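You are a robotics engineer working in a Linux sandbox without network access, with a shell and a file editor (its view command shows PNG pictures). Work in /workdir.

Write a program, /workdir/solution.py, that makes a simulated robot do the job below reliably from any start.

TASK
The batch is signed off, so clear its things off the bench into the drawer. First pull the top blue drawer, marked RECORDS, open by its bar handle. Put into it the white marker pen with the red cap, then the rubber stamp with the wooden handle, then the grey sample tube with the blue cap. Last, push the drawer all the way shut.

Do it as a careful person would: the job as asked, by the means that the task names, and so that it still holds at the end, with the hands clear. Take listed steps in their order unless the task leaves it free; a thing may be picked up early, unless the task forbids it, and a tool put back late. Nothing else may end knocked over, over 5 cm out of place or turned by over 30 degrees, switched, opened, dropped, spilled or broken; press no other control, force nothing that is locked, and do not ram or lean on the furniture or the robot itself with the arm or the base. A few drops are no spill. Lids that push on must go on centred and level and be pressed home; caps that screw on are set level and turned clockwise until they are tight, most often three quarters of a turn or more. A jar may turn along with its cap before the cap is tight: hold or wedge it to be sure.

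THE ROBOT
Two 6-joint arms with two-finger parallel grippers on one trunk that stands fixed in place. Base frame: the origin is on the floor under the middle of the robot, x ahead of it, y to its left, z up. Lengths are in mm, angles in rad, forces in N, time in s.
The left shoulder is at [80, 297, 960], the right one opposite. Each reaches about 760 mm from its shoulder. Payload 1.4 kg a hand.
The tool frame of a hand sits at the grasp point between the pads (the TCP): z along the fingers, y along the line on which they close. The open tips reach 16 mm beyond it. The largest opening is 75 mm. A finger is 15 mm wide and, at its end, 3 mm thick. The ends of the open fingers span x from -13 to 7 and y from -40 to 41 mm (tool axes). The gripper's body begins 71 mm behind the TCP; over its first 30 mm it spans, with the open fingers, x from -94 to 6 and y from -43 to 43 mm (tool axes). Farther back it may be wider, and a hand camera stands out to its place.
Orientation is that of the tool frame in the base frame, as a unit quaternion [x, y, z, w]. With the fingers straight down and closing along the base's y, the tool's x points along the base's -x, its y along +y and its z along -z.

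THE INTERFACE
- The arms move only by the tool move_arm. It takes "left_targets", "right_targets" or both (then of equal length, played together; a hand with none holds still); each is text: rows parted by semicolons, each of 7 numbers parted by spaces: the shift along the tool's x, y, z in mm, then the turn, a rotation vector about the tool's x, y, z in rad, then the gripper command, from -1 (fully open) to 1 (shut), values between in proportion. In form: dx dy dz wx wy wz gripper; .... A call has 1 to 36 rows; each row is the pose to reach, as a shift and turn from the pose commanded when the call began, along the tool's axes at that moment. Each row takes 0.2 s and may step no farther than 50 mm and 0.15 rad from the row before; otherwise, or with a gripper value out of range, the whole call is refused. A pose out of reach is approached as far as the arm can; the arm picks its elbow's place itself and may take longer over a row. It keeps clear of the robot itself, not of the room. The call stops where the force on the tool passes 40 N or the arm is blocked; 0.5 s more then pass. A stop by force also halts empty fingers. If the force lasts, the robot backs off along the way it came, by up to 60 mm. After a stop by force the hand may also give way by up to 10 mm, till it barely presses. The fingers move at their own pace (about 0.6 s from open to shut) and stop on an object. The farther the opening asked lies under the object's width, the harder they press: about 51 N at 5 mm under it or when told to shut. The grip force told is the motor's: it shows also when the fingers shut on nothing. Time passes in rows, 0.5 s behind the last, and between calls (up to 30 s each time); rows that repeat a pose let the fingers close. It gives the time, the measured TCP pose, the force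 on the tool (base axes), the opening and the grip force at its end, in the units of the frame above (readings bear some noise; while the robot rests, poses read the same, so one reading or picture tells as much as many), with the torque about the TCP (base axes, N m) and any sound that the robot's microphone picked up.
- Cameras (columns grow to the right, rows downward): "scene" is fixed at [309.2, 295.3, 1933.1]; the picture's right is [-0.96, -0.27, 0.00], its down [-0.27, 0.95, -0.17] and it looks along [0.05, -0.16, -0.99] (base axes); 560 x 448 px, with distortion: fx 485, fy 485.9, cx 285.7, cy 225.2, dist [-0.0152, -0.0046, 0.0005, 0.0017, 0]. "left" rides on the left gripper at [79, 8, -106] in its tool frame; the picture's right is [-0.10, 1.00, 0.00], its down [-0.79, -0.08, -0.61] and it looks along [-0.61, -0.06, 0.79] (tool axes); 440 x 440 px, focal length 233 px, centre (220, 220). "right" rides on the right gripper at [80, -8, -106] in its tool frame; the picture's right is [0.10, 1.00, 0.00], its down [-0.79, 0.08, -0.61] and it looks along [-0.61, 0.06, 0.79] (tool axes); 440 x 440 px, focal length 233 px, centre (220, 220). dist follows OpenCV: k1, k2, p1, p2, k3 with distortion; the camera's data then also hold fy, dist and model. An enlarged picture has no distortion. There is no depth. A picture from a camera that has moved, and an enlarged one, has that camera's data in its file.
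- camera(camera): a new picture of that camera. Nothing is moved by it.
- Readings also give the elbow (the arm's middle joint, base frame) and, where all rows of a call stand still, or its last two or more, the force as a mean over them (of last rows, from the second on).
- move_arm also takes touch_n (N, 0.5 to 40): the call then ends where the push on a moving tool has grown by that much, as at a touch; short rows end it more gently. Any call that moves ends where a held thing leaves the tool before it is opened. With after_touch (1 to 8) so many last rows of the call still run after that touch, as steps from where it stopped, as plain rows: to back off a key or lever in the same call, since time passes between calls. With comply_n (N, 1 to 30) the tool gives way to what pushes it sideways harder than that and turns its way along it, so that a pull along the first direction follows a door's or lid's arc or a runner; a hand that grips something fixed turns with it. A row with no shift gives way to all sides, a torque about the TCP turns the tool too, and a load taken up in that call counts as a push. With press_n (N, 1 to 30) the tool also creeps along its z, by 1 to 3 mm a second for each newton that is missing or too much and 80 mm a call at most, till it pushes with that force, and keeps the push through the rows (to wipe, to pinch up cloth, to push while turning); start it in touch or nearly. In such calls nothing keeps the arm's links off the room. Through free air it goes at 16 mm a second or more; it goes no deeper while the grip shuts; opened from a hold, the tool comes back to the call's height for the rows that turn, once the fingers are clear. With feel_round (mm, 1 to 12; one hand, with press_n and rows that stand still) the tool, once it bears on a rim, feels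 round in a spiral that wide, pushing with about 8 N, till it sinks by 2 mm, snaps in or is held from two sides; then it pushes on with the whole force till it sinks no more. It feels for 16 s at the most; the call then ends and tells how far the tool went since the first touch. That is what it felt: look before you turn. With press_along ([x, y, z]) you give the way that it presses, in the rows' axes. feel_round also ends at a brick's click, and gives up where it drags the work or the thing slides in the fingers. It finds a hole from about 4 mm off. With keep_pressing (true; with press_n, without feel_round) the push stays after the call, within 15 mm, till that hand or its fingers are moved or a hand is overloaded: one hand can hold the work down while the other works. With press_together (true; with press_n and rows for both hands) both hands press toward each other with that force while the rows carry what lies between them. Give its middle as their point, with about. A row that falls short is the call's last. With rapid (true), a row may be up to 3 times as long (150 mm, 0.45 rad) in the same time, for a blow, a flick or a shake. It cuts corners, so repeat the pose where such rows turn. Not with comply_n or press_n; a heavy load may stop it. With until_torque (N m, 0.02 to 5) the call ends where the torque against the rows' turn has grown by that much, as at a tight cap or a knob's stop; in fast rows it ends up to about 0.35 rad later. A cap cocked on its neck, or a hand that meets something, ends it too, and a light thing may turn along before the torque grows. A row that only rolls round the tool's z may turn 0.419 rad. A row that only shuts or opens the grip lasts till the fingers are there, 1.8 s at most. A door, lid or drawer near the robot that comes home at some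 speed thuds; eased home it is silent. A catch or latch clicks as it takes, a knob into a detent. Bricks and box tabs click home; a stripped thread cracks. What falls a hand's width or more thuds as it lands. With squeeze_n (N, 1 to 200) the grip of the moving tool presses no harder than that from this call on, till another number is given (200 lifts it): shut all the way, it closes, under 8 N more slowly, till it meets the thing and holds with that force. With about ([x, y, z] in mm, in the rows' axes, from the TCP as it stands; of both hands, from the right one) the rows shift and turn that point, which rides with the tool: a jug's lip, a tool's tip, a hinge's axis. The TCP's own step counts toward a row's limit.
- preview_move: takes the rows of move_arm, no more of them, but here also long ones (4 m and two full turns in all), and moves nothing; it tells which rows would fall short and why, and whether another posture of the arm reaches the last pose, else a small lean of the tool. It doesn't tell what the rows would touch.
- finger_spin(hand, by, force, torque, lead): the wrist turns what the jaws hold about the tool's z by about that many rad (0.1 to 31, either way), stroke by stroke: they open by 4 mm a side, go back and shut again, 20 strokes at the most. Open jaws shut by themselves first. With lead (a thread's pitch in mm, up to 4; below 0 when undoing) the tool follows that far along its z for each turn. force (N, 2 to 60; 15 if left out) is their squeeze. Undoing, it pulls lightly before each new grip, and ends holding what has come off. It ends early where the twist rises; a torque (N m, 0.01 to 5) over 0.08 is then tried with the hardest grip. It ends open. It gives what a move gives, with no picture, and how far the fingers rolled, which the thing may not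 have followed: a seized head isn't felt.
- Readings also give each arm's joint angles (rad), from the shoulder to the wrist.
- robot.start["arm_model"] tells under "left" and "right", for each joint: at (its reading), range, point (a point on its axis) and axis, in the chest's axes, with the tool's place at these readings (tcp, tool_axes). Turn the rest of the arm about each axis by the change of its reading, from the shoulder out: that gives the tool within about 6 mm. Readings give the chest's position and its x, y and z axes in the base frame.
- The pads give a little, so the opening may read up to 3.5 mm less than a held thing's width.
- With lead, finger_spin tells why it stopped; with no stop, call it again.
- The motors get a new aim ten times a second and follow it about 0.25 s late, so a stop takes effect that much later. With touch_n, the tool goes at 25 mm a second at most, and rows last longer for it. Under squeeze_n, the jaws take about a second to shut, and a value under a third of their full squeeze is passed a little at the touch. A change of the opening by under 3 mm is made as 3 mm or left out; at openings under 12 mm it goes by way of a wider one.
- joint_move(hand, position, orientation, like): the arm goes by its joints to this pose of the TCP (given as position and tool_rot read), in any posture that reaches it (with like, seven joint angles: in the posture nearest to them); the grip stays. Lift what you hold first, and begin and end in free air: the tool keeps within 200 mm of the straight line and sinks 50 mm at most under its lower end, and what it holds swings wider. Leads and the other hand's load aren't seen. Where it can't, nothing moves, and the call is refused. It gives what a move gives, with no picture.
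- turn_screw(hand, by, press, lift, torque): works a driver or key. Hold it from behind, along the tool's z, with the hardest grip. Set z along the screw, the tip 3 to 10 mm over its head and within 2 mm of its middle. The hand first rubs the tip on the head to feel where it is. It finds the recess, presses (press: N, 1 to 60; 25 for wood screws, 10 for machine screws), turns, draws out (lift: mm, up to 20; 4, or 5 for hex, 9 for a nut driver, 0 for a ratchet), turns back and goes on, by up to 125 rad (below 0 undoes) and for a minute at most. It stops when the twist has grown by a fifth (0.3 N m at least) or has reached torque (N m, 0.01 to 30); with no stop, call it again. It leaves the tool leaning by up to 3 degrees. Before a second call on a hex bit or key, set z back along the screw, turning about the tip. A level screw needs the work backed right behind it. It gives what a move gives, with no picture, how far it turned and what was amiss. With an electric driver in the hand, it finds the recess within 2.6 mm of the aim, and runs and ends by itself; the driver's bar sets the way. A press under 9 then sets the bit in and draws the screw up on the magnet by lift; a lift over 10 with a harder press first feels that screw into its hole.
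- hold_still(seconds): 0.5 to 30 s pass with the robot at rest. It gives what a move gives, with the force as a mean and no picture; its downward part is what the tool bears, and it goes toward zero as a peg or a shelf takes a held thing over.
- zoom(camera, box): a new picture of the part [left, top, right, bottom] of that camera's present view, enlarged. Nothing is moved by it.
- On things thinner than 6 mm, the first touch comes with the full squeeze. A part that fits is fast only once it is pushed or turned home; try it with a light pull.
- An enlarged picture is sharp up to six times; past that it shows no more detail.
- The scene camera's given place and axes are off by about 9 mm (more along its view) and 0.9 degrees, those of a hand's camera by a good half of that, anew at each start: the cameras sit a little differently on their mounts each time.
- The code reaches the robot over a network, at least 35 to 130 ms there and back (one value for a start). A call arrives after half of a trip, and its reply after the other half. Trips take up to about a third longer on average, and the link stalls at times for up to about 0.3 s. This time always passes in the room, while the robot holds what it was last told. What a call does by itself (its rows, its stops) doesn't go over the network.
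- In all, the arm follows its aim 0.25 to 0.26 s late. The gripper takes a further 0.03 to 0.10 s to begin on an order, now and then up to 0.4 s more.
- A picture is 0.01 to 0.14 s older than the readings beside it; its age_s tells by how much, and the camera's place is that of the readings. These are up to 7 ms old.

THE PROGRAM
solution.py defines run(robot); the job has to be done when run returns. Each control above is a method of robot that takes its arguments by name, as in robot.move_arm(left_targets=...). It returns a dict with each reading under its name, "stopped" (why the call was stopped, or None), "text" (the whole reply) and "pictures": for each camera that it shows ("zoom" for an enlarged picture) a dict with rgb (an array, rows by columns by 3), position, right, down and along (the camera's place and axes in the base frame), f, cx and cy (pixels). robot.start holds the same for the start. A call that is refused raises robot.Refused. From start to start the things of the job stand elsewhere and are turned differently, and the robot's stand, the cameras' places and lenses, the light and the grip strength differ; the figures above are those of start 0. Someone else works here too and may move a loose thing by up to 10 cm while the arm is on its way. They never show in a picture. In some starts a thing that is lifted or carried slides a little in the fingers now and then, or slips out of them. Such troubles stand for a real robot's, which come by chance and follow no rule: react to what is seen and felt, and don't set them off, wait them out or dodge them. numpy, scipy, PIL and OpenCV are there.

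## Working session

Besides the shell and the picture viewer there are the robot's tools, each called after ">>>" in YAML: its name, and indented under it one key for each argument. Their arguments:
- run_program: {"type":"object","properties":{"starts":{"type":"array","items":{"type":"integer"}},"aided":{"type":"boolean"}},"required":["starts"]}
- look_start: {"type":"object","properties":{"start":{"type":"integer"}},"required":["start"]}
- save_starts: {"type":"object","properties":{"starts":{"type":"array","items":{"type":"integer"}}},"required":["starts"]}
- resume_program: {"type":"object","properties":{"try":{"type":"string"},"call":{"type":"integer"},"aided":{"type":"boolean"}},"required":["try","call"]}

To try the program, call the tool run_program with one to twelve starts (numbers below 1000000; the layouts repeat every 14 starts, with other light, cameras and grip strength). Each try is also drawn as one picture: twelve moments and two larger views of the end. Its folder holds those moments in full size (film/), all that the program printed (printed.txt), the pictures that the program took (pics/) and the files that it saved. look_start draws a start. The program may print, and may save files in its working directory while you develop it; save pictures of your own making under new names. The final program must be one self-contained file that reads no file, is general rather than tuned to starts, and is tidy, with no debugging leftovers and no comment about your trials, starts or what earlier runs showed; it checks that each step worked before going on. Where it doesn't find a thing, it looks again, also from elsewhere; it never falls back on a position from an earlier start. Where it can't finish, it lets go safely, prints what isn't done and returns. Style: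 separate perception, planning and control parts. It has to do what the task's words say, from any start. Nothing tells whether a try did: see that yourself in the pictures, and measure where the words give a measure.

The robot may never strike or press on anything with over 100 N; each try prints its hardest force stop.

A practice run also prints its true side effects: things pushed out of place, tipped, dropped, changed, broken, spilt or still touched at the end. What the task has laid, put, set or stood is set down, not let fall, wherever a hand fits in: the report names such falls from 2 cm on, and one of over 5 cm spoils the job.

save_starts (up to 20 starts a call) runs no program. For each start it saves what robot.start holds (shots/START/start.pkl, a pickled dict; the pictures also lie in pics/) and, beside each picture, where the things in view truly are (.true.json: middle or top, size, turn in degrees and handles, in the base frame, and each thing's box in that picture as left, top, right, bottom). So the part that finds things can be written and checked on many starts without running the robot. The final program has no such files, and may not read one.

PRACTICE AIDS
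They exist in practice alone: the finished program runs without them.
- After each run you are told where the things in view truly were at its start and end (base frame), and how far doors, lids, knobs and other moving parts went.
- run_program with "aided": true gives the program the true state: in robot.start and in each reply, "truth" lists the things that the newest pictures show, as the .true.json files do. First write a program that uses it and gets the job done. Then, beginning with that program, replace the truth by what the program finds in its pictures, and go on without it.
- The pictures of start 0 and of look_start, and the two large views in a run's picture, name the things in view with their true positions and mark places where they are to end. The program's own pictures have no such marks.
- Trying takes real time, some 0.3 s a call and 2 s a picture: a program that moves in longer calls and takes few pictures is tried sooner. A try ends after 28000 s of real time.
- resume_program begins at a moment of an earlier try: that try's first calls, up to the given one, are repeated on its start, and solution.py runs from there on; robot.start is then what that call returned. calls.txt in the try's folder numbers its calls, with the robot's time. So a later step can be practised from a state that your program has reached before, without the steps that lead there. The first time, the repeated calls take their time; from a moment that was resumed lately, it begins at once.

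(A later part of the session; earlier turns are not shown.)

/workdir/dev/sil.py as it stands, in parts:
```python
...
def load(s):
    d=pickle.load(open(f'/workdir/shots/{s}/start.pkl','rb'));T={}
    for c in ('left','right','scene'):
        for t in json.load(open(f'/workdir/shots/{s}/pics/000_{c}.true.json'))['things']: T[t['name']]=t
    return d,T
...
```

```bash
cd /workdir; ls; ls dev dev/parts runs; cat dev/parts/10_models.py
```

```text
dev
pics
runs
shots
solution.py
start0
v
dev:
base.py
col.py
fit1.py
g.py
kin0.py
m1.py
parts
pnp.pkl
pnp.py
show.py
sil.py
t1.py
t2.py

dev/parts:
10_models.py
30_planning.py

runs:
002_start1
003_start0
004_start0
005_start9
006_start0
007_start0
007_start2
007_start4
009_start2
010_start1
"""Clear a marker pen, a rubber stamp and a sample tube off a bench into its top drawer.

The file has five parts: models, perception, planning, control and the job itself.
Lengths are in mm and angles in rad; a pose is a 4 x 4 matrix, and most functions
take stacks of poses or postures as well as single ones.
"""
from dataclasses import dataclass, replace

import cv2
import numpy as np
from numpy.linalg import inv, norm
from scipy.ndimage import gaussian_filter1d, uniform_filter1d
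from scipy.optimize import least_squares
from scipy.sparse.csgraph import dijkstra
from scipy.spatial.distance import cdist
from scipy.spatial.transform import Rotation

# ======================================================================================
# Models: geometry, the arms, the furniture and the three things
# ======================================================================================

X, Y, Z = 0, 1, 2
DEG = np.pi / 180


def shift(x=0.0, y=0.0, z=0.0):
    offset = np.stack(np.broadcast_arrays(x, y, z), -1)
    pose = np.tile(np.eye(4), offset.shape[:-1] + (1, 1))
    pose[..., :3, 3] = offset
    return pose


def turn(axis, angle):
    i, j = (axis + 1) % 3, (axis + 2) % 3
    pose = np.tile(np.eye(4), np.shape(angle) + (1, 1))
    pose[..., i, i] = pose[..., j, j] = np.cos(angle)
    pose[..., j, i] = np.sin(angle)
    pose[..., i, j] = -np.sin(angle)
    return pose


def apply(pose, points):
    return points @ np.swapaxes(pose[..., :3, :3], -1, -2) + pose[..., None, :3, 3]


def place(pose):
    return pose[..., :3, 3]


def unit(vector):
    return vector / norm(vector, axis=-1, keepdims=True)


def rotation_vector(pose):
    return Rotation.from_matrix(pose[..., :3, :3]).as_rotvec()


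def nudged(pose, offset, rotation):
    """The pose shifted, and turned about its own origin, along the outer frame's axes."""
    result = shift(*offset) @ pose
    result[:3, :3] = Rotation.from_rotvec(rotation).as_matrix() @ pose[:3, :3]
    return result


def combinations(*values):
    return [grid.ravel() for grid in np.meshgrid(*values, indexing="ij")]


def balls_along(start, end, radius, count):
    return np.c_[np.linspace(start, end, count), np.full(count, radius)]


def moved_balls(pose, balls):
    centres = apply(pose, balls[:, :3])
    return np.concatenate([centres, np.broadcast_to(balls[:, 3:], centres.shape[:-1] + (1,))], -1)


POINTING_DOWN = turn(Y, np.pi)
WIDEST_GAP = 75.0
TIP_REACH = 16.0
JOINT_LOW = np.array([-2.583, -1.536, 0.48, -1.536, 0.035, -2.059])  # the elbow is kept bent
JOINT_HIGH = np.array([3.019, 2.059, 3.054, 1.536, 3.107, 2.059])
# Sections through a finger, from tip to root: tool z, least and greatest tool x, thickness.
FINGER_SECTIONS = ((16, -12, 5, 3), (0, -26, 5, 7), (-17, -39, 5, 12), (-34, -53, 5, 17), (-62, -92, 5, 25))


def finger_corners(gap, side):
    return np.array([(x, side * (gap / 2 + y), z) for z, low, high, thick in FINGER_SECTIONS
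                     for x in (low, high) for y in (0, thick)])


def finger_balls(gap):
    rows = []
    for count, (z, low, high, thick) in zip((2, 3, 3, 3, 4), FINGER_SECTIONS):
        r = max(thick / 2, 3)
        for y in (-(gap + thick) / 2, (gap + thick) / 2):
            rows.append(balls_along((low + r, y, min(z, 13)), (high - r, y, min(z, 13)), r, count))
    return np.concatenate(rows)


class ArmModel:
    """Kinematics and shape of one arm. Postures are motor readings; `offsets` and `base_shift`
    hold what the hand camera has shown about how the true arm differs from them."""

    UPPER_ARM, FOREARM, WRIST, HAND = 264.0, (245.0, 0.0, 60.0), 74.0, (44.0, 0.0, 166.3)

    def __init__(self, side):
        self.sign = 1 if side == "left" else -1
        self.foot = np.array([60.0, 300.0 * self.sign, 960.0])
        self.offsets, self.base_shift = np.zeros(6), np.zeros(3)
        rail = [balls_along((x, -31, -79), (x, 31, -79), 15, 3) for x in (-9, -32, -56, -79)]
        motor = balls_along((-44, 0, -115), (-44, 0, -175), 32, 3)
        stalk = balls_along((0, 4 * self.sign, -124), (70, 8 * self.sign, -124), 8, 5)
        self.hand_balls = np.concatenate(rail + [motor, stalk, [(99, 8 * self.sign, -121, 22)]])

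    def links(self, posture):
        q = np.moveaxis(posture + self.offsets, -1, 0)
        base = shift(*(self.foot + self.base_shift)) @ turn(Z, -self.sign * q[0])
        upper = base @ shift(20) @ turn(Y, q[1])
        fore = upper @ shift(z=self.UPPER_ARM) @ turn(Y, q[2] - np.pi / 2)
        wrist = fore @ shift(*self.FOREARM) @ turn(Y, q[3])
        roll = wrist @ shift(self.WRIST) @ turn(Z, self.sign * (q[4] - np.pi / 2)) @ turn(X, -self.sign * q[5])
        return upper, fore, wrist, roll @ (turn(Y, np.pi / 2) @ shift(*self.HAND))

    def tool(self, posture):
        return self.links(posture)[-1]

    def solve(self, tool):
        """The posture that gives a tool pose; NaN where it is too far away."""
        centre = place(tool @ shift(*-np.array(self.HAND))) - self.foot - self.base_shift
        heading = np.arctan2(centre[..., 1], centre[..., 0])
        m = turn(Z, -heading) @ tool @ turn(Y, -np.pi / 2)
        pitch = np.arctan2(-m[..., 2, 0], m[..., 0, 0])
        yaw = np.arcsin(np.clip(m[..., 1, 0], -1, 1))
        roll = np.arctan2(-m[..., 1, 2], m[..., 1, 1])
        out = norm(centre[..., :2], axis=-1) - 20 - self.WRIST * np.cos(pitch)
        up = centre[..., 2] + self.WRIST * np.sin(pitch)
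        a, b = self.UPPER_ARM, norm(self.FOREARM)
        cosine = (out ** 2 + up ** 2 - a * a - b * b) / (2 * a * b)
        bend = np.arccos(np.where(abs(cosine) < 1, cosine, np.nan))
        shoulder = np.arctan2(out, up) - np.arctan2(b * np.sin(bend), a + b * np.cos(bend))
        elbow = bend + np.arctan2(self.FOREARM[2], self.FOREARM[0])
        return np.stack([-self.sign * heading, shoulder, elbow, pitch - shoulder - elbow + np.pi / 2,
                         np.pi / 2 + self.sign * yaw, -self.sign * roll], -1) - self.offsets

    def body_balls(self, posture):
        """Balls that cover the upper arm, the forearm with the wrist, and the hand; and the tool pose."""
        upper, fore, wrist, tool = self.links(posture)
        fore_balls = np.r_[[(0, 0, 0, 46)], balls_along((30, 0, 50), (245, 0, 60), 40, 5)]
        wrist_balls = np.array([(30, 0, 15, 42), (74, 0, 60, 42)], float)
        return (moved_balls(upper, balls_along((0, 0, 90), (0, 0, 210), 32, 3)),
                np.concatenate([moved_balls(fore, fore_balls), moved_balls(wrist, wrist_balls)], -2),
                moved_balls(tool, self.hand_balls), tool)


def joint_room(posture):
    """How far a posture is from the nearest joint limit; negative if it cannot be taken."""
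    return np.nan_to_num(np.minimum(posture - JOINT_LOW, JOINT_HIGH - posture), nan=-1.0).min(-1)


# Boxes are (x from, x to, y from, y to, z from, z to). The robot's own are in the base frame.
ROBOT_BOXES = np.array([(-65, 175, -415, 415, 860, 893), (-70, 110, -70, 70, 0, 860),
                        (-65, -5, -30, 30, 893, 1420), (-150, 130, -150, 150, 1420, 1750)], float)

# The bench frame lies on the floor under the middle of the shut drawer's bar, which is in line
# with the bench's front edge: x runs into the bench and y along it to the left.
BENCH_TOP, BENCH_RIGHT_END, FREE_DEPTH = 850.0, -380.0, 300.0
BAR_HEIGHTS, BAR_HALF_LENGTH, BAR_THICKNESS = (742.0, 621.0, 490.0), 107.0, 12.0
DRAWER_FLOOR, DRAWER_HALF_WIDTH, FRONT_FACE, FRONT_BACK = 677.0, 260.0, 36.0, 58.0
WORKTOP = (0, 750, BENCH_RIGHT_END, 2000, 818, BENCH_TOP)
CABINETS = (FRONT_FACE, 750, BENCH_RIGHT_END, 2000, 0, 818)
LOWER_BARS = (-8, 40, -115, 115, 0, 630)
DOOR_HANDLES = (-8, 40, 600, 1000, 0, 818)
INSTRUMENTS = (FREE_DEPTH, 750, -55, 2000, BENCH_TOP, 1010)
BACK_ROW = (480, 750, -55, 2000, BENCH_TOP, 1400)
CONTROL_BOX = (128, 750, -385, -50, BENCH_TOP, 1200)
SIDE_TABLE = (-20, 750, -1300, BENCH_RIGHT_END, 0, 1200)
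OVER_THE_THINGS = (-20, FREE_DEPTH, BENCH_RIGHT_END, 2000, BENCH_TOP, 948)
UNEXPLORED_BENCH = [(-20, 750, -3000, 3000, 0, 948), (128, 750, -3000, 3000, 0, 1200)]


def lathe(*profile):
    """Points round the z axis for (z, radius) pairs."""
    angle = np.arange(24) * 15 * DEG
    return np.concatenate([np.c_[r * np.cos(angle), r * np.sin(angle), np.full(24, z)] for z, r in profile])


def bevelled_block(half_x, half_y, low, high, bevel):
    half = np.array([half_x, half_y, (high - low) / 2]) - bevel
    corner = half + bevel * unit(np.array(combinations(*[[0.0, 1.0]] * 3)).T[1:])
    return np.concatenate([corner * s for s in np.array(combinations(*[[-1, 1]] * 3)).T]) + (0, 0, (low + high) / 2)


@dataclass(frozen=True, eq=False)
class Kind:
    """The shape of a thing, in a frame whose z is its long axis."""
    name: str
    colour: str
    parts: tuple          # convex point sets that together make its coloured portion
    rims: tuple           # rings where the colour ends on its surface
    balls: np.ndarray     # cover for keeping clear of it
    rests: tuple          # its poses on a level surface at height 0
    standing_grip: tuple  # height and width where it is taken when it stands
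    lying_grip: tuple     # the middle, half length and width of the stretch where it is taken when it lies


ON_ITS_SIDE = turn(Y, np.pi / 2)
MARKER = Kind(
    "marker pen", "red",
    (lathe((18, 9.5), (64.5, 9.5), (67.5, 7.4)), lathe((-67.5, 7.6), (-66.5, 8.3), (-61.5, 8.3))),
    (lathe((18, 9.3)), lathe((-61.5, 8.3))),
    balls_along((0, 0, -58), (0, 0, 58), 10, 9),
    (shift(z=8.8) @ ON_ITS_SIDE,), (), (0, 40, 17))
STAMP = Kind(
    "rubber stamp", "wood",
    (bevelled_block(31, 16, 4.5, 18.5, 4), lathe((18.5, 8.5), (36.5, 6.6)),
     lathe((36.5, 6.6), (54.4, 13.4), (59.5, 15.1), (67.8, 14.5), (72, 11.8), (78, 0.5))),
    (),
    np.r_[balls_along((-18, 0, 8), (18, 0, 8), 18, 3), [(0, 0, 36, 10), (0, 0, 63, 15.5)]],
    (np.eye(4), shift(z=16) @ ON_ITS_SIDE @ turn(Z, np.pi / 2), shift(z=31) @ turn(Y, 107 * DEG)),
    (63, 30), (60, 0, 30))
TUBE = Kind(
    "sample tube", "blue",
    (lathe((83, 16.4), (96.5, 16.4), (97, 15.9)),),
    (lathe((83, 14)),),
    balls_along((0, 0, 12), (0, 0, 85), 17, 5),
    (np.eye(4), shift(z=14) @ turn(Y, 88.5 * DEG)),
    (89, 32.5), (52, 12, 28))
KINDS = (MARKER, STAMP, TUBE)


def stands(pose):
    return pose[2, 2] > 0.8


def heading_of(pose):
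    """The turn about the vertical that brings a rest pose to this pose."""
    direction = pose[:3, X] if stands(pose) else pose[:3, Z]
    return np.arctan2(direction[1], direction[0])


def rest_of(kind, pose):
    level = turn(Z, -heading_of(pose)) @ pose
    return max(kind.rests, key=lambda rest: 3 * rest[2, 2] * level[2, 2] + 3 * rest[0, 2] * level[0, 2]
               + abs(rest[2, 0] * level[2, 0]) + abs(rest[2, 1] * level[2, 1]))


def middle_of(kind, pose):
    return apply(pose, kind.balls[:, :3]).mean(-2)
```

```bash
cd /workdir; cat dev/parts/30_planning.py; cat dev/base.py; cat dev/sil.py; cat dev/show.py; cat solution.py
```

```text
# ======================================================================================
# Planning: clearance, routes, viewpoints, the pull on the drawer, grasps and landings
# ======================================================================================

LEVERS = np.array([450, 450, 350, 220, 170, 150.0])  # mm that the hand moves per rad of each joint
JOINT_MARGIN = 0.06
TRAVEL_MARGIN = 30.0
CLOSE_MARGIN = 9.0
BACK_OFF = 45.0


def box_distance(points, boxes):
    nearest = np.full(points.shape[:-1], 1e4, np.float32)
    axes = np.moveaxis(points, -1, 0).astype(np.float32, order="C")
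    for box in np.asarray(boxes, np.float32):
        beyond = [np.maximum(box[2 * i] - axes[i], axes[i] - box[2 * i + 1]) for i in range(3)]
        outside = np.sqrt(sum(np.maximum(b, 0) ** 2 for b in beyond))
        nearest = np.minimum(nearest, outside + np.minimum(np.maximum.reduce(beyond), 0))
    return nearest


def ball_distance(points, balls):
    if not len(balls):
        return np.full(points.shape[:-1], 1e4)
    return (cdist(points.reshape(-1, 3), balls[:, :3]) - balls[:, 3]).min(1).reshape(points.shape[:-1])


def drawer_boxes(opening):
    """The drawer's walls, its floor and its bar, in the bench frame."""
    back, side = FRONT_BACK - opening, DRAWER_HALF_WIDTH
    walls = [(FRONT_FACE - opening, back, -290, 290, 650, 782),
             (back, 60, side, side + 20, 650, 775), (back, 60, -side - 20, -side, 650, 775)]
    floor = (back, 60, -side, side, 650, DRAWER_FLOOR)
    bar = (-7 - opening, FRONT_FACE - opening, -114, 114, BAR_HEIGHTS[0] - 7, BAR_HEIGHTS[0] + 7)
    return walls, floor, bar


@dataclass(frozen=True)
class Space:
    """What one arm has to keep clear of. The fingers and their load may meet the `touchable` items."""
    arm: ArmModel
    bench: np.ndarray
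    boxes: list
    balls: np.ndarray
    touchable_boxes: list
    touchable_balls: np.ndarray
    gap: float = WIDEST_GAP
    load: np.ndarray = None  # balls round what the hand holds, in the tool frame

    def distance(self, points):
        in_bench = apply(inv(self.bench), points)
        return np.minimum.reduce([box_distance(in_bench, self.boxes), box_distance(points, ROBOT_BOXES),
                                  ball_distance(points, self.balls)])

    def clearance(self, postures):
        """The least distance to an obstacle for each posture; negative if it cannot be taken."""
        flat = postures.reshape(-1, 6)
        result = np.full(len(flat), -1e3)
        usable = np.flatnonzero(joint_room(flat) > 0)
        for i in range(0, len(usable), 400):
            result[usable[i:i + 400]] = self._clearance(flat[usable[i:i + 400]])
        return result.reshape(postures.shape[:-1])

    def _clearance(self, postures):
        upper, fore, hand, tool = self.arm.body_balls(postures)
        tips = finger_balls(self.gap) if self.load is None else np.r_[finger_balls(self.gap), self.load]
        tips = moved_balls(tool, tips)
        body = np.concatenate([fore, hand], 1)
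        every = np.concatenate([body, tips], 1)
        touchable = np.minimum(box_distance(apply(inv(self.bench), body[..., :3]), self.touchable_boxes),
                               ball_distance(body[..., :3], self.touchable_balls))
        shoulder = np.broadcast_to(np.r_[self.arm.foot - (0, 0, 15), 55], (len(postures), 1, 4))
        own, end = np.concatenate([upper, shoulder], 1)[:, None], np.concatenate([hand, tips], 1)[:, :, None]
        to_itself = norm(end[..., :3] - own[..., :3], axis=-1) - end[..., 3] - own[..., 3]
        return np.minimum.reduce([(self.distance(every[..., :3]) - every[..., 3]).min(1),
                                  (self.distance(upper[..., :3]) - upper[..., 3]).min(1) + 15,
                                  (touchable - body[..., 3]).min(1), to_itself.min((1, 2))])

    def without_touching(self):
        return replace(self, boxes=self.boxes + self.touchable_boxes, touchable_boxes=[],
                       balls=np.r_[self.balls, self.touchable_balls], touchable_balls=np.zeros((0, 4)))


class World:
    """What is known of the room: the bench frame, how far the drawer is out and where the things are."""

    def __init__(self):
        self.bench = None
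        self.drawer_found = False
        self.opening = 0.0
        self.things = {}

    def local(self, point):
        return apply(inv(self.bench), np.reshape(point, (-1, 3))).reshape(np.shape(point))

    def over_bench(self, point, inset=0.0):
        x, y, _ = np.moveaxis(self.local(point), -1, 0)
        free = (x > inset) & (x < FREE_DEPTH + 15 - inset)
        if not self.drawer_found:
            return free
        return free & (y > BENCH_RIGHT_END + inset) & ((y > CONTROL_BOX[3]) | (x < CONTROL_BOX[0]))

    def over_drawer(self, point, inset=0.0):
        x, y, _ = np.moveaxis(self.local(point), -1, 0)
        return (x > FRONT_BACK - self.opening + inset) & (x < 60) & (abs(y) < DRAWER_HALF_WIDTH - inset)

    def in_drawer(self, kind):
        middle = middle_of(kind, self.things[kind])
        return bool(middle[2] < 780 and self.over_drawer(middle))

    def thing_balls(self, kinds):
        return np.concatenate([np.zeros((0, 4))] + [moved_balls(self.things[k], k.balls) for k in kinds])

    def space(self, arm, idle_balls, target=None, carried=None, opening=None):
        """The obstacles for an arm. `target` (a kind) counts as touchable, `carried` not at all."""
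        others = [k for k in self.things if k not in (target, carried)]
        balls = np.r_[self.thing_balls(others), idle_balls]
        if not self.drawer_found:
            return Space(arm, self.bench, list(UNEXPLORED_BENCH), balls, [], np.zeros((0, 4)))
        walls, floor, bar = drawer_boxes(self.opening if opening is None else opening)
        fixed = [CABINETS, LOWER_BARS, DOOR_HANDLES, INSTRUMENTS, BACK_ROW, CONTROL_BOX, SIDE_TABLE]
        edge = (WORKTOP[0], 40, *WORKTOP[2:5], BENCH_TOP - 20)
        fixed[0] = (*CABINETS[:5], edge[5] - 20)
        return Space(arm, self.bench, fixed + walls, balls, [WORKTOP, floor, bar],
                     self.thing_balls([target] if target in self.things else []))


import numpy as np, pickle, time, json
from scipy.spatial.transform import Rotation as Rot
np.set_printoptions(precision=3,suppress=True,linewidth=170)
R0=np.array([[0,0,1.],[0,1,0],[-1,0,0]])
SIDE={'left':1,'right':-1}
LO=np.array([-2.583,-1.536,0.035,-1.536,0.035,-2.059]);HI=np.array([3.019,2.059,3.054,1.536,3.107,2.059])
def rx(a): c,s=np.cos(a),np.sin(a); return np.array([[1,0,0],[0,c,-s],[0,s,c]])
def ry(a): c,s=np.cos(a),np.sin(a); return np.array([[c,0,s],[0,1,0],[-s,0,c]])
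def rz(a): c,s=np.cos(a),np.sin(a); return np.array([[c,-s,0],[s,c,0],[0,0,1]])
def unit(v): v=np.asarray(v,float); return v/np.linalg.norm(v)
def fk(h,q,full=False):
    s=SIDE[h]; A=rz(-s*q[0]); sh=np.array([60,300*s,960.1])+A@[20,0,0]
    el=sh+A@ry(q[1])@[0,0,264]; a=q[1]+q[2]-np.pi/2
    w5=el+A@ry(a)@[245,0,60]; B=A@ry(a+q[3]); w6=w5+B@[74,0,0]
    R=B@rz(s*(q[4]-np.pi/2))@rx(-s*q[5])@R0; p=w6+R@[44,0,166.3]
    return (p,R,[sh,el,w5,w6]) if full else (p,R)
LF=np.hypot(245,60);BF=np.arctan2(60,245)
def ik(h,p,R):
    s=SIDE[h]; w=np.asarray(p)-R@[44,0,166.3]-[60,300*s,960.1]
    az=np.arctan2(w[1],w[0]); M=rz(-az)@R@R0.T
    psi=np.arcsin(np.clip(M[1,0],-1,1)); phi=np.arctan2(-M[2,0],M[0,0]); rho=np.arctan2(-M[1,2],M[1,1])
    r=np.hypot(w[0],w[1])-20-74*np.cos(phi); z=w[2]+74*np.sin(phi); d=np.hypot(r,z)
    c=(d*d-264**2-LF**2)/(2*264*LF)
    if abs(c)>1: return None
    b=np.arccos(c); q2=np.arctan2(r,z)-np.arctan2(LF*np.sin(b),264+LF*np.cos(b)); q4=b+BF
    return np.array([-s*az,q2,q4,phi-(q2+q4-np.pi/2),np.pi/2+s*psi,-s*rho])
def ok(q,m=0.02): return q is not None and (q>LO+m).all() and (q<HI-m).all()
def frame(z,y):
    z=unit(z); y=unit(np.asarray(y,float)-z*np.dot(z,y)); return np.c_[np.cross(y,z),y,z]
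def q6(r,h): return np.array(r[h+'_joint angles'])[[0,1,3,4,5,6]]
def pose(r,h): return np.array(r[h+'_position']),Rot.from_quat(r[h+'_tool_rot']).as_matrix()
def rv(R): return Rot.from_matrix(R).as_rotvec()
class Arm:
    def __init__(s,robot,h):
        s.robot=robot;s.h=h;s.r=robot.start;s.p,s.R=pose(s.r,h);s.g=1-2*s.r[h+'_finger_gap']/75 if s.r[h+'_grasp_force']<3 else 1; s.g=float(np.clip(s.g,-1,1))
    def send(s,poses,g=None,**kw):
        if g is not None: s.g=g
        for i in range(0,len(poses),36):
            ch=poses[i:i+36]
            t=';'.join(' '.join('%.4f'%v for v in [*(s.R.T@(p-s.p)),*rv(s.R.T@R),s.g]) for p,R in ch)
            s.r=s.robot.move_arm(**{s.h+'_targets':t},**kw)
            short=[k for k in s.r if 'reach' in k]
            if s.r['stopped'] or short:
                print('STOP',s.r['stopped'],[s.r[k] for k in short]); s.p,s.R=pose(s.r,s.h); return False
            s.p,s.R=ch[-1]
        return True
    def line(s,p,R=None,step=40,g=None,hold=1,**kw):
        R=s.R if R is None else R; p=np.asarray(p,float); w=rv(R@s.R.T)
        n=int(max(1,np.ceil(np.linalg.norm(p-s.p)/step),np.ceil(np.linalg.norm(w)/0.13)))
        ps=[(s.p+(p-s.p)*i/n,Rot.from_rotvec(w*i/n).as_matrix()@s.R) for i in range(1,n+1)]
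        return s.send(ps+[ps[-1]]*hold,g,**kw)
    def joint(s,q,step=40,g=None,hold=1,**kw):
        q0=ik(s.h,s.p,s.R); n=1
        while True:
            ps=[fk(s.h,q0+(q-q0)*i/n) for i in range(n+1)]
            if all(np.linalg.norm(a[0]-b[0])<step and np.linalg.norm(rv(a[1].T@b[1]))<0.13 for a,b in zip(ps,ps[1:])): break
            n+=1
        return s.send(ps[1:]+[ps[-1]]*hold,g,**kw)
    def goto(s,p,R,**kw):
        q=ik(s.h,np.asarray(p,float),R); assert ok(q,0),(p,q)
        return s.joint(q,**kw)
    def report(s,tag=''):
        p,R=pose(s.r,s.h); print(tag,'t',s.r['time_s'],'cmd',s.p.round(1),'err',(p-s.p).round(1),np.degrees(rv(R@s.R.T)).round(1),'F',s.r[s.h+'_ft_force'],'gap',s.r[s.h+'_finger_gap'],s.r[s.h+'_grasp_force'])
def truth(r): return {t['name']:t for t in r['truth']} if not isinstance(r['truth'],dict) else r['truth']
from scipy.optimize import least_squares
def lookq(h,campos,target,q0,pix=(0,-0.45)):
    s=SIDE[h];C=np.array([80,8*s,-106.]);al=unit([-.61,-.06*s,.79]);ri=unit([-.1*s,1,0]);dn=np.cross(al,ri)
    d=unit(al+pix[0]*ri+pix[1]*dn)
    def f(q):
        p,R=fk(h,q);c=p+R@C
        return np.r_[(c-campos),600*(R@d-unit(np.asarray(target)-c)),3*q[5]]
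    r=least_squares(f,np.clip(q0,LO+.11,HI-.11),bounds=(LO+.1,HI-.1)); print('lookq res',r.fun.round(0),r.x); return r.x
def project(pic,P):
    d=np.asarray(P,float)-pic['position'];z=d@pic['along']
    return np.stack([pic['cx']+pic['f']*(d@pic['right'])/z,pic['cy']+pic.get('fy',pic['f'])*(d@pic['down'])/z],-1)
def zoom_at(robot,cam,pic,P,half):
    u,v=project(pic,P);H,W=pic['rgb'].shape[:2];u=np.clip(u,half,W-half);v=np.clip(v,half,H-half)
    return robot.zoom(camera=cam,box=[int(u-half),int(v-half),int(u+half),int(v+half)])
exec(open('/workdir/dev/base.py').read())
import cv2,sys; sys.path.insert(0,'/workdir/dev'); from show import grid
def chroma(rgb,blur=.8):
    f=np.log(cv2.GaussianBlur(rgb.astype(np.float32),(0,0),blur)+6)
    a=f[...,0]-f[...,1];b=f[...,2]-f[...,1]
    m=(f[...,1]>np.percentile(f[...,1],50))&(abs(a)<.2)&(abs(b+.07)<.22)
    return a-np.median(a[m]),b-np.median(b[m]),np.exp(f[...,1])-6
def masks(rgb):
    a,b,g=chroma(rgb)
    return dict(red=(a>.36)&(b>-.45*a),wood=(a-b>.33)&(a>.1)&(-b>.55*a)&(-b<2.4*a),blue=(b-a>.42)&(b>.25))
def lathe(prof,n=28):
    t=np.arange(n)*2*np.pi/n; k=(1+1/np.cos(np.pi/n))/2
    return np.concatenate([np.c_[r*k*np.cos(t),r*k*np.sin(t),np.full(n,z)] for z,r in prof])
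def block(hx,hy,z0,z1,r):
    s=np.array([[np.cos(e)*np.cos(t),np.cos(e)*np.sin(t),np.sin(e)] for e in(0,.78,1.57) for t in(0,.78,1.57)])*r
    return np.concatenate([(s+[hx-r,hy-r,(z1-z0)/2-r])*[i,j,k]+[0,0,(z0+z1)/2] for i in(1,-1) for j in(1,-1) for k in(1,-1)])
def sd(uv,pts):
    h=uv[cv2.convexHull(uv.astype(np.float32),returnPoints=False)[:,0]];e=np.roll(h,-1,0)-h;n=np.c_[e[:,1],-e[:,0]];n/=np.linalg.norm(n,axis=1)[:,None]+1e-12
    return (pts@n.T-(h*n).sum(1)).max(1)
def resid(pic,parts,p,R,pts): return np.min([sd(project(pic,P@R.T+p),pts) for P in parts],0)+.5
def outline(mask,uv,rad,minarea=12):
    n,lab,st,cen=cv2.connectedComponentsWithStats(mask.astype(np.uint8));out=[]
    for i in range(1,n):
        if st[i,4]>minarea and np.linalg.norm(cen[i]-uv)<rad:
            c=max(cv2.findContours((lab==i).astype(np.uint8),cv2.RETR_EXTERNAL,cv2.CHAIN_APPROX_NONE)[0],key=len)[:,0].astype(float)
            H,W=mask.shape;out.append(c[(c[:,0]>1)&(c[:,0]<W-2)&(c[:,1]>1)&(c[:,1]<H-2)])
    return np.concatenate(out) if out else np.zeros((0,2))
def draw(im,pic,parts,p,R,c=(0,255,0)):
    for P in parts: cv2.polylines(im,[(cv2.convexHull(project(pic,P@R.T+p).astype(np.float32))*16).astype(np.int32)],True,c,1,cv2.LINE_AA,4)
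def stamp(x): return [block(31,16,x[0],x[1],x[2]),lathe([(x[1],x[3]),(x[4],x[5])]),lathe([(x[4],x[5]),(x[6],x[7]),(x[8],x[9]),(x[10],x[11]),(x[12],x[13]),(78,.5)])]
def cap(x): return [lathe([(83,x[0]),(97-x[1],x[0]),(97,x[0]-x[1])])]
def marker(x):
    ax=lambda P:P[:,[2,0,1]]+[0,0,9]
    return [ax(lathe([(x[0],x[1]),(67.5-x[2],x[3]),(67.5,x[3]-x[4])])),ax(lathe([(-67.5,x[5]-.7),(-66.5,x[5]),(x[6],x[5])]))]
def cracks(M):
    y,x=np.nonzero(M[:,1:]!=M[:,:-1]);y2,x2=np.nonzero(M[1:]!=M[:-1]);return np.r_[np.c_[x+.5,y],np.c_[x2,y2+.5]]
def adj(pic,x):
    D=Rot.from_rotvec(x[:3]).as_matrix(); o=dict(pic); o['position']=pic['position']+x[3:6]
    for k in('right','down','along'): o[k]=D@pic[k]
    return o
def projd(pic,P):
    d=np.asarray(P,float)-pic['position'];z=d@pic['along'];x=(d@pic['right'])/z;y=(d@pic['down'])/z
    if 'dist' in pic:
        k1,k2,p1,p2,k3=pic['dist'];r=x*x+y*y;k=1+r*(k1+r*(k2+r*k3));x,y=x*k+2*p1*x*y+p2*(r+2*x*x),y*k+p1*(r+2*y*y)+2*p2*x*y
    return np.stack([pic['cx']-.5+pic['f']*x,pic['cy']-.5+pic.get('fy',pic['f'])*y],-1)
def load(s):
    d=pickle.load(open(f'/workdir/shots/{s}/start.pkl','rb'));T={}
    for c in ('left','right','scene'):
        for t in json.load(open(f'/workdir/shots/{s}/pics/000_{c}.true.json'))['things']: T[t['name']]=t
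    return d,T
def calib(s):
    d,T=load(s);pic=d['pictures']['scene'];S=json.load(open(f'/workdir/shots/{s}/pics/000_scene.true.json'))['things']
    ob=[(t['centre'],(np.array(t['box'][:2])+t['box'][2:])/2-.5) for t in S if 'box' in t and ('key' in t['name'] or t['name'] in('tube cap','marker pen'))]
    r=least_squares(lambda x:np.r_[np.concatenate([projd(adj(pic,x),P)-u for P,u in ob]),x[:3]/.009,x[3:]/6],np.zeros(6),loss='soft_l1')
    return adj(pic,r.x),T
import sys,pickle,numpy as np,cv2,glob
def grid(ims,cols,out='v/t.png',gamma=1,scale=1):
    ims=[cv2.resize(i,None,fx=scale,fy=scale,interpolation=cv2.INTER_AREA if scale<1 else cv2.INTER_CUBIC) if scale!=1 else i for i in ims]
    h=max(i.shape[0] for i in ims);w=max(i.shape[1] for i in ims);rows=-(-len(ims)//cols)
    W=np.zeros((h*rows,w*cols,3),np.uint8)
    for k,i in enumerate(ims): W[(k//cols)*h:(k//cols)*h+i.shape[0],(k%cols)*w:(k%cols)*w+i.shape[1]]=i
    if gamma!=1: W=((W/255.)**gamma*255).astype(np.uint8)
    cv2.imwrite(out,W[...,::-1])
if __name__=='__main__':
    cols=int(sys.argv[1]);g=float(sys.argv[2]);sc=float(sys.argv[3])
    ims=[]
    for f in sys.argv[4:]:
        i=cv2.imread(f)[...,::-1].copy(); cv2.putText(i,f.split('/')[-1][:-4],(3,14),0,.5,(255,255,0),1); ims.append(i)
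    grid(ims,cols,gamma=g,scale=sc)
exec(open('/workdir/dev/base.py').read())
def run(robot):
    L=Arm(robot,'left'); out=open('o.txt','w')
    def rep(tag):
        qc=ik('left',L.p,L.R);p,R=pose(L.r,'left');qr=ik('left',p,R)
        print(tag,'t',L.r['time_s'],'dq mrad',((qr-qc)*1000).round(0),'dp',(p-L.p).round(1),'z',p[2],'F',L.r['left_ft_force'],L.r.get('left_mean force'),L.r['stopped'],file=out)
    for P,R in (([390,360,960],frame([0,0,-1],[0,1,0])),([640,200,930],frame([.65,-.1,-.75],[.15,1,0]))):
        L.goto(np.add(P,[0,0,40]),R,hold=1);rep('goto')
        for d in ([0,0,-40],[0,0,-3],[0,0,3],[0,0,3],[0,0,3],[0,0,3],[0,0,3],[0,3,0],[0,3,0],[0,-3,0],[0,-3,0],[-3,0,0],[-3,0,0],[3,0,0],[3,0,0]):
            L.line(L.p+d,hold=0);rep(str(d))
        for tn in (3,6):
            L.line([P[0],P[1],900],g=0);rep('above')
            L.line([P[0],P[1],830],step=4,hold=0,touch_n=tn);rep('touch%d'%tn)
            for k in range(3): L.line(L.p-[0,0,4],hold=2);rep('  on')
        print(L.r['text'][-400:],file=out)
        L.line([P[0],P[1],1010])
    out.close()
```

View /workdir/start0/pics/000_scene.png

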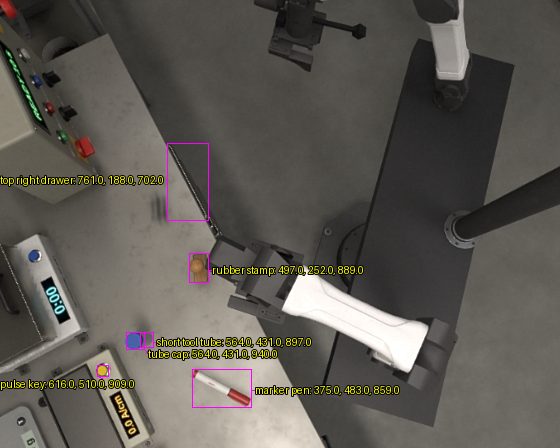

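```bash
cd /workdir; ls runs/006_start0 runs/006_start0/pics runs/005_start9/pics runs/007_start0/pics | head -90; python3 dev/show.py 3 0.8 1 runs/006_start0/pics/*.png; python3 -c "
import json
d=json.load(open('shots/0/pics/000_scene.true.json'))
for t in d['things']: print(json.dumps(t)[:330])"
```

```text
runs/005_start9/pics:
000_left.json
000_left.png
000_right.json
000_right.png
000_scene.json
000_scene.png
001_zoom.json
001_zoom.png
002_zoom.json
002_zoom.png
006_left.json
006_left.png
007_zoom.json
007_zoom.png

runs/006_start0:
calls.txt
film
film.png
log.pkl
pics
printed.txt
solution.py

runs/006_start0/pics:
000_left.json
000_left.png
000_right.json
000_right.png
000_scene.json
000_scene.png
002_right.json
002_right.png
004_right.json
004_right.png
007_right.json
007_right.png
009_right.json
009_right.png
032_scene.json
032_scene.png
033_zoom.json
033_zoom.png
035_left.json
035_left.png

runs/007_start0/pics:
000_left.json
000_left.png
000_right.json
000_right.png
000_scene.json
000_scene.png
002_left.json
002_left.png
005_left.json
005_left.png
007_left.json
007_left.png
010_left.json
010_left.png
013_left.json
013_left.png
016_left.json
016_left.png
018_left.json
018_left.png
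020_left.json
020_left.png
023_left.json
023_left.png
025_left.json
025_left.png
028_left.json
028_left.png
030_left.json
030_left.png
033_left.json
033_left.png
035_left.json
035_left.png
038_left.json
038_left.png
041_left.json
041_left.png
043_left.json
043_left.png
046_left.json
046_left.png
{"name": "top right drawer", "centre": [761.0, 188.0, 702.0], "handles": [[618.0, 45.0, 742.0]], "moves": "slides", "axis": [-0.71, -0.71, 0.0], "now": 0.0, "shut_open": [0.0, 400.0], "box": [167, 143, 208, 220]}
{"name": "marker pen", "centre": [375.0, 483.0, 859.0], "size": [135.0, 20.0, 18.0], "yaw": 170.0, "tilt": 0, "foot_top_z": [850.0, 868.0], "box": [192, 369, 251, 407]}
{"name": "rubber stamp", "centre": [497.0, 252.0, 889.0], "size": [62.0, 32.0, 78.0], "yaw": -69.0, "tilt": 0, "foot_top_z": [850.0, 928.0], "handles": [[497.0, 252.0, 911.0]], "box": [189, 253, 208, 282]}
{"name": "short tool tube", "centre": [564.0, 431.0, 897.0], "size": [28.0, 28.0, 94.0], "yaw": -168.0, "tilt": 0, "foot_top_z": [850.0, 944.0], "box": [140, 332, 153, 347]}
{"name": "tube cap", "centre": [564.0, 431.0, 940.0], "size": [33.0, 32.0, 14.0], "yaw": -168.0, "tilt": 0, "foot_top_z": [933.0, 947.0], "box": [126, 332, 144, 349]}
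{"name": "pulse key", "centre": [616.0, 510.0, 909.0], "handles": [[616.0, 510.0, 912.0]], "moves": "slides", "axis": [0.0, 0.0, -1.0], "now": -0.0, "shut_open": [0.0, 4.0], "box": [97, 365, 108, 376]}
```

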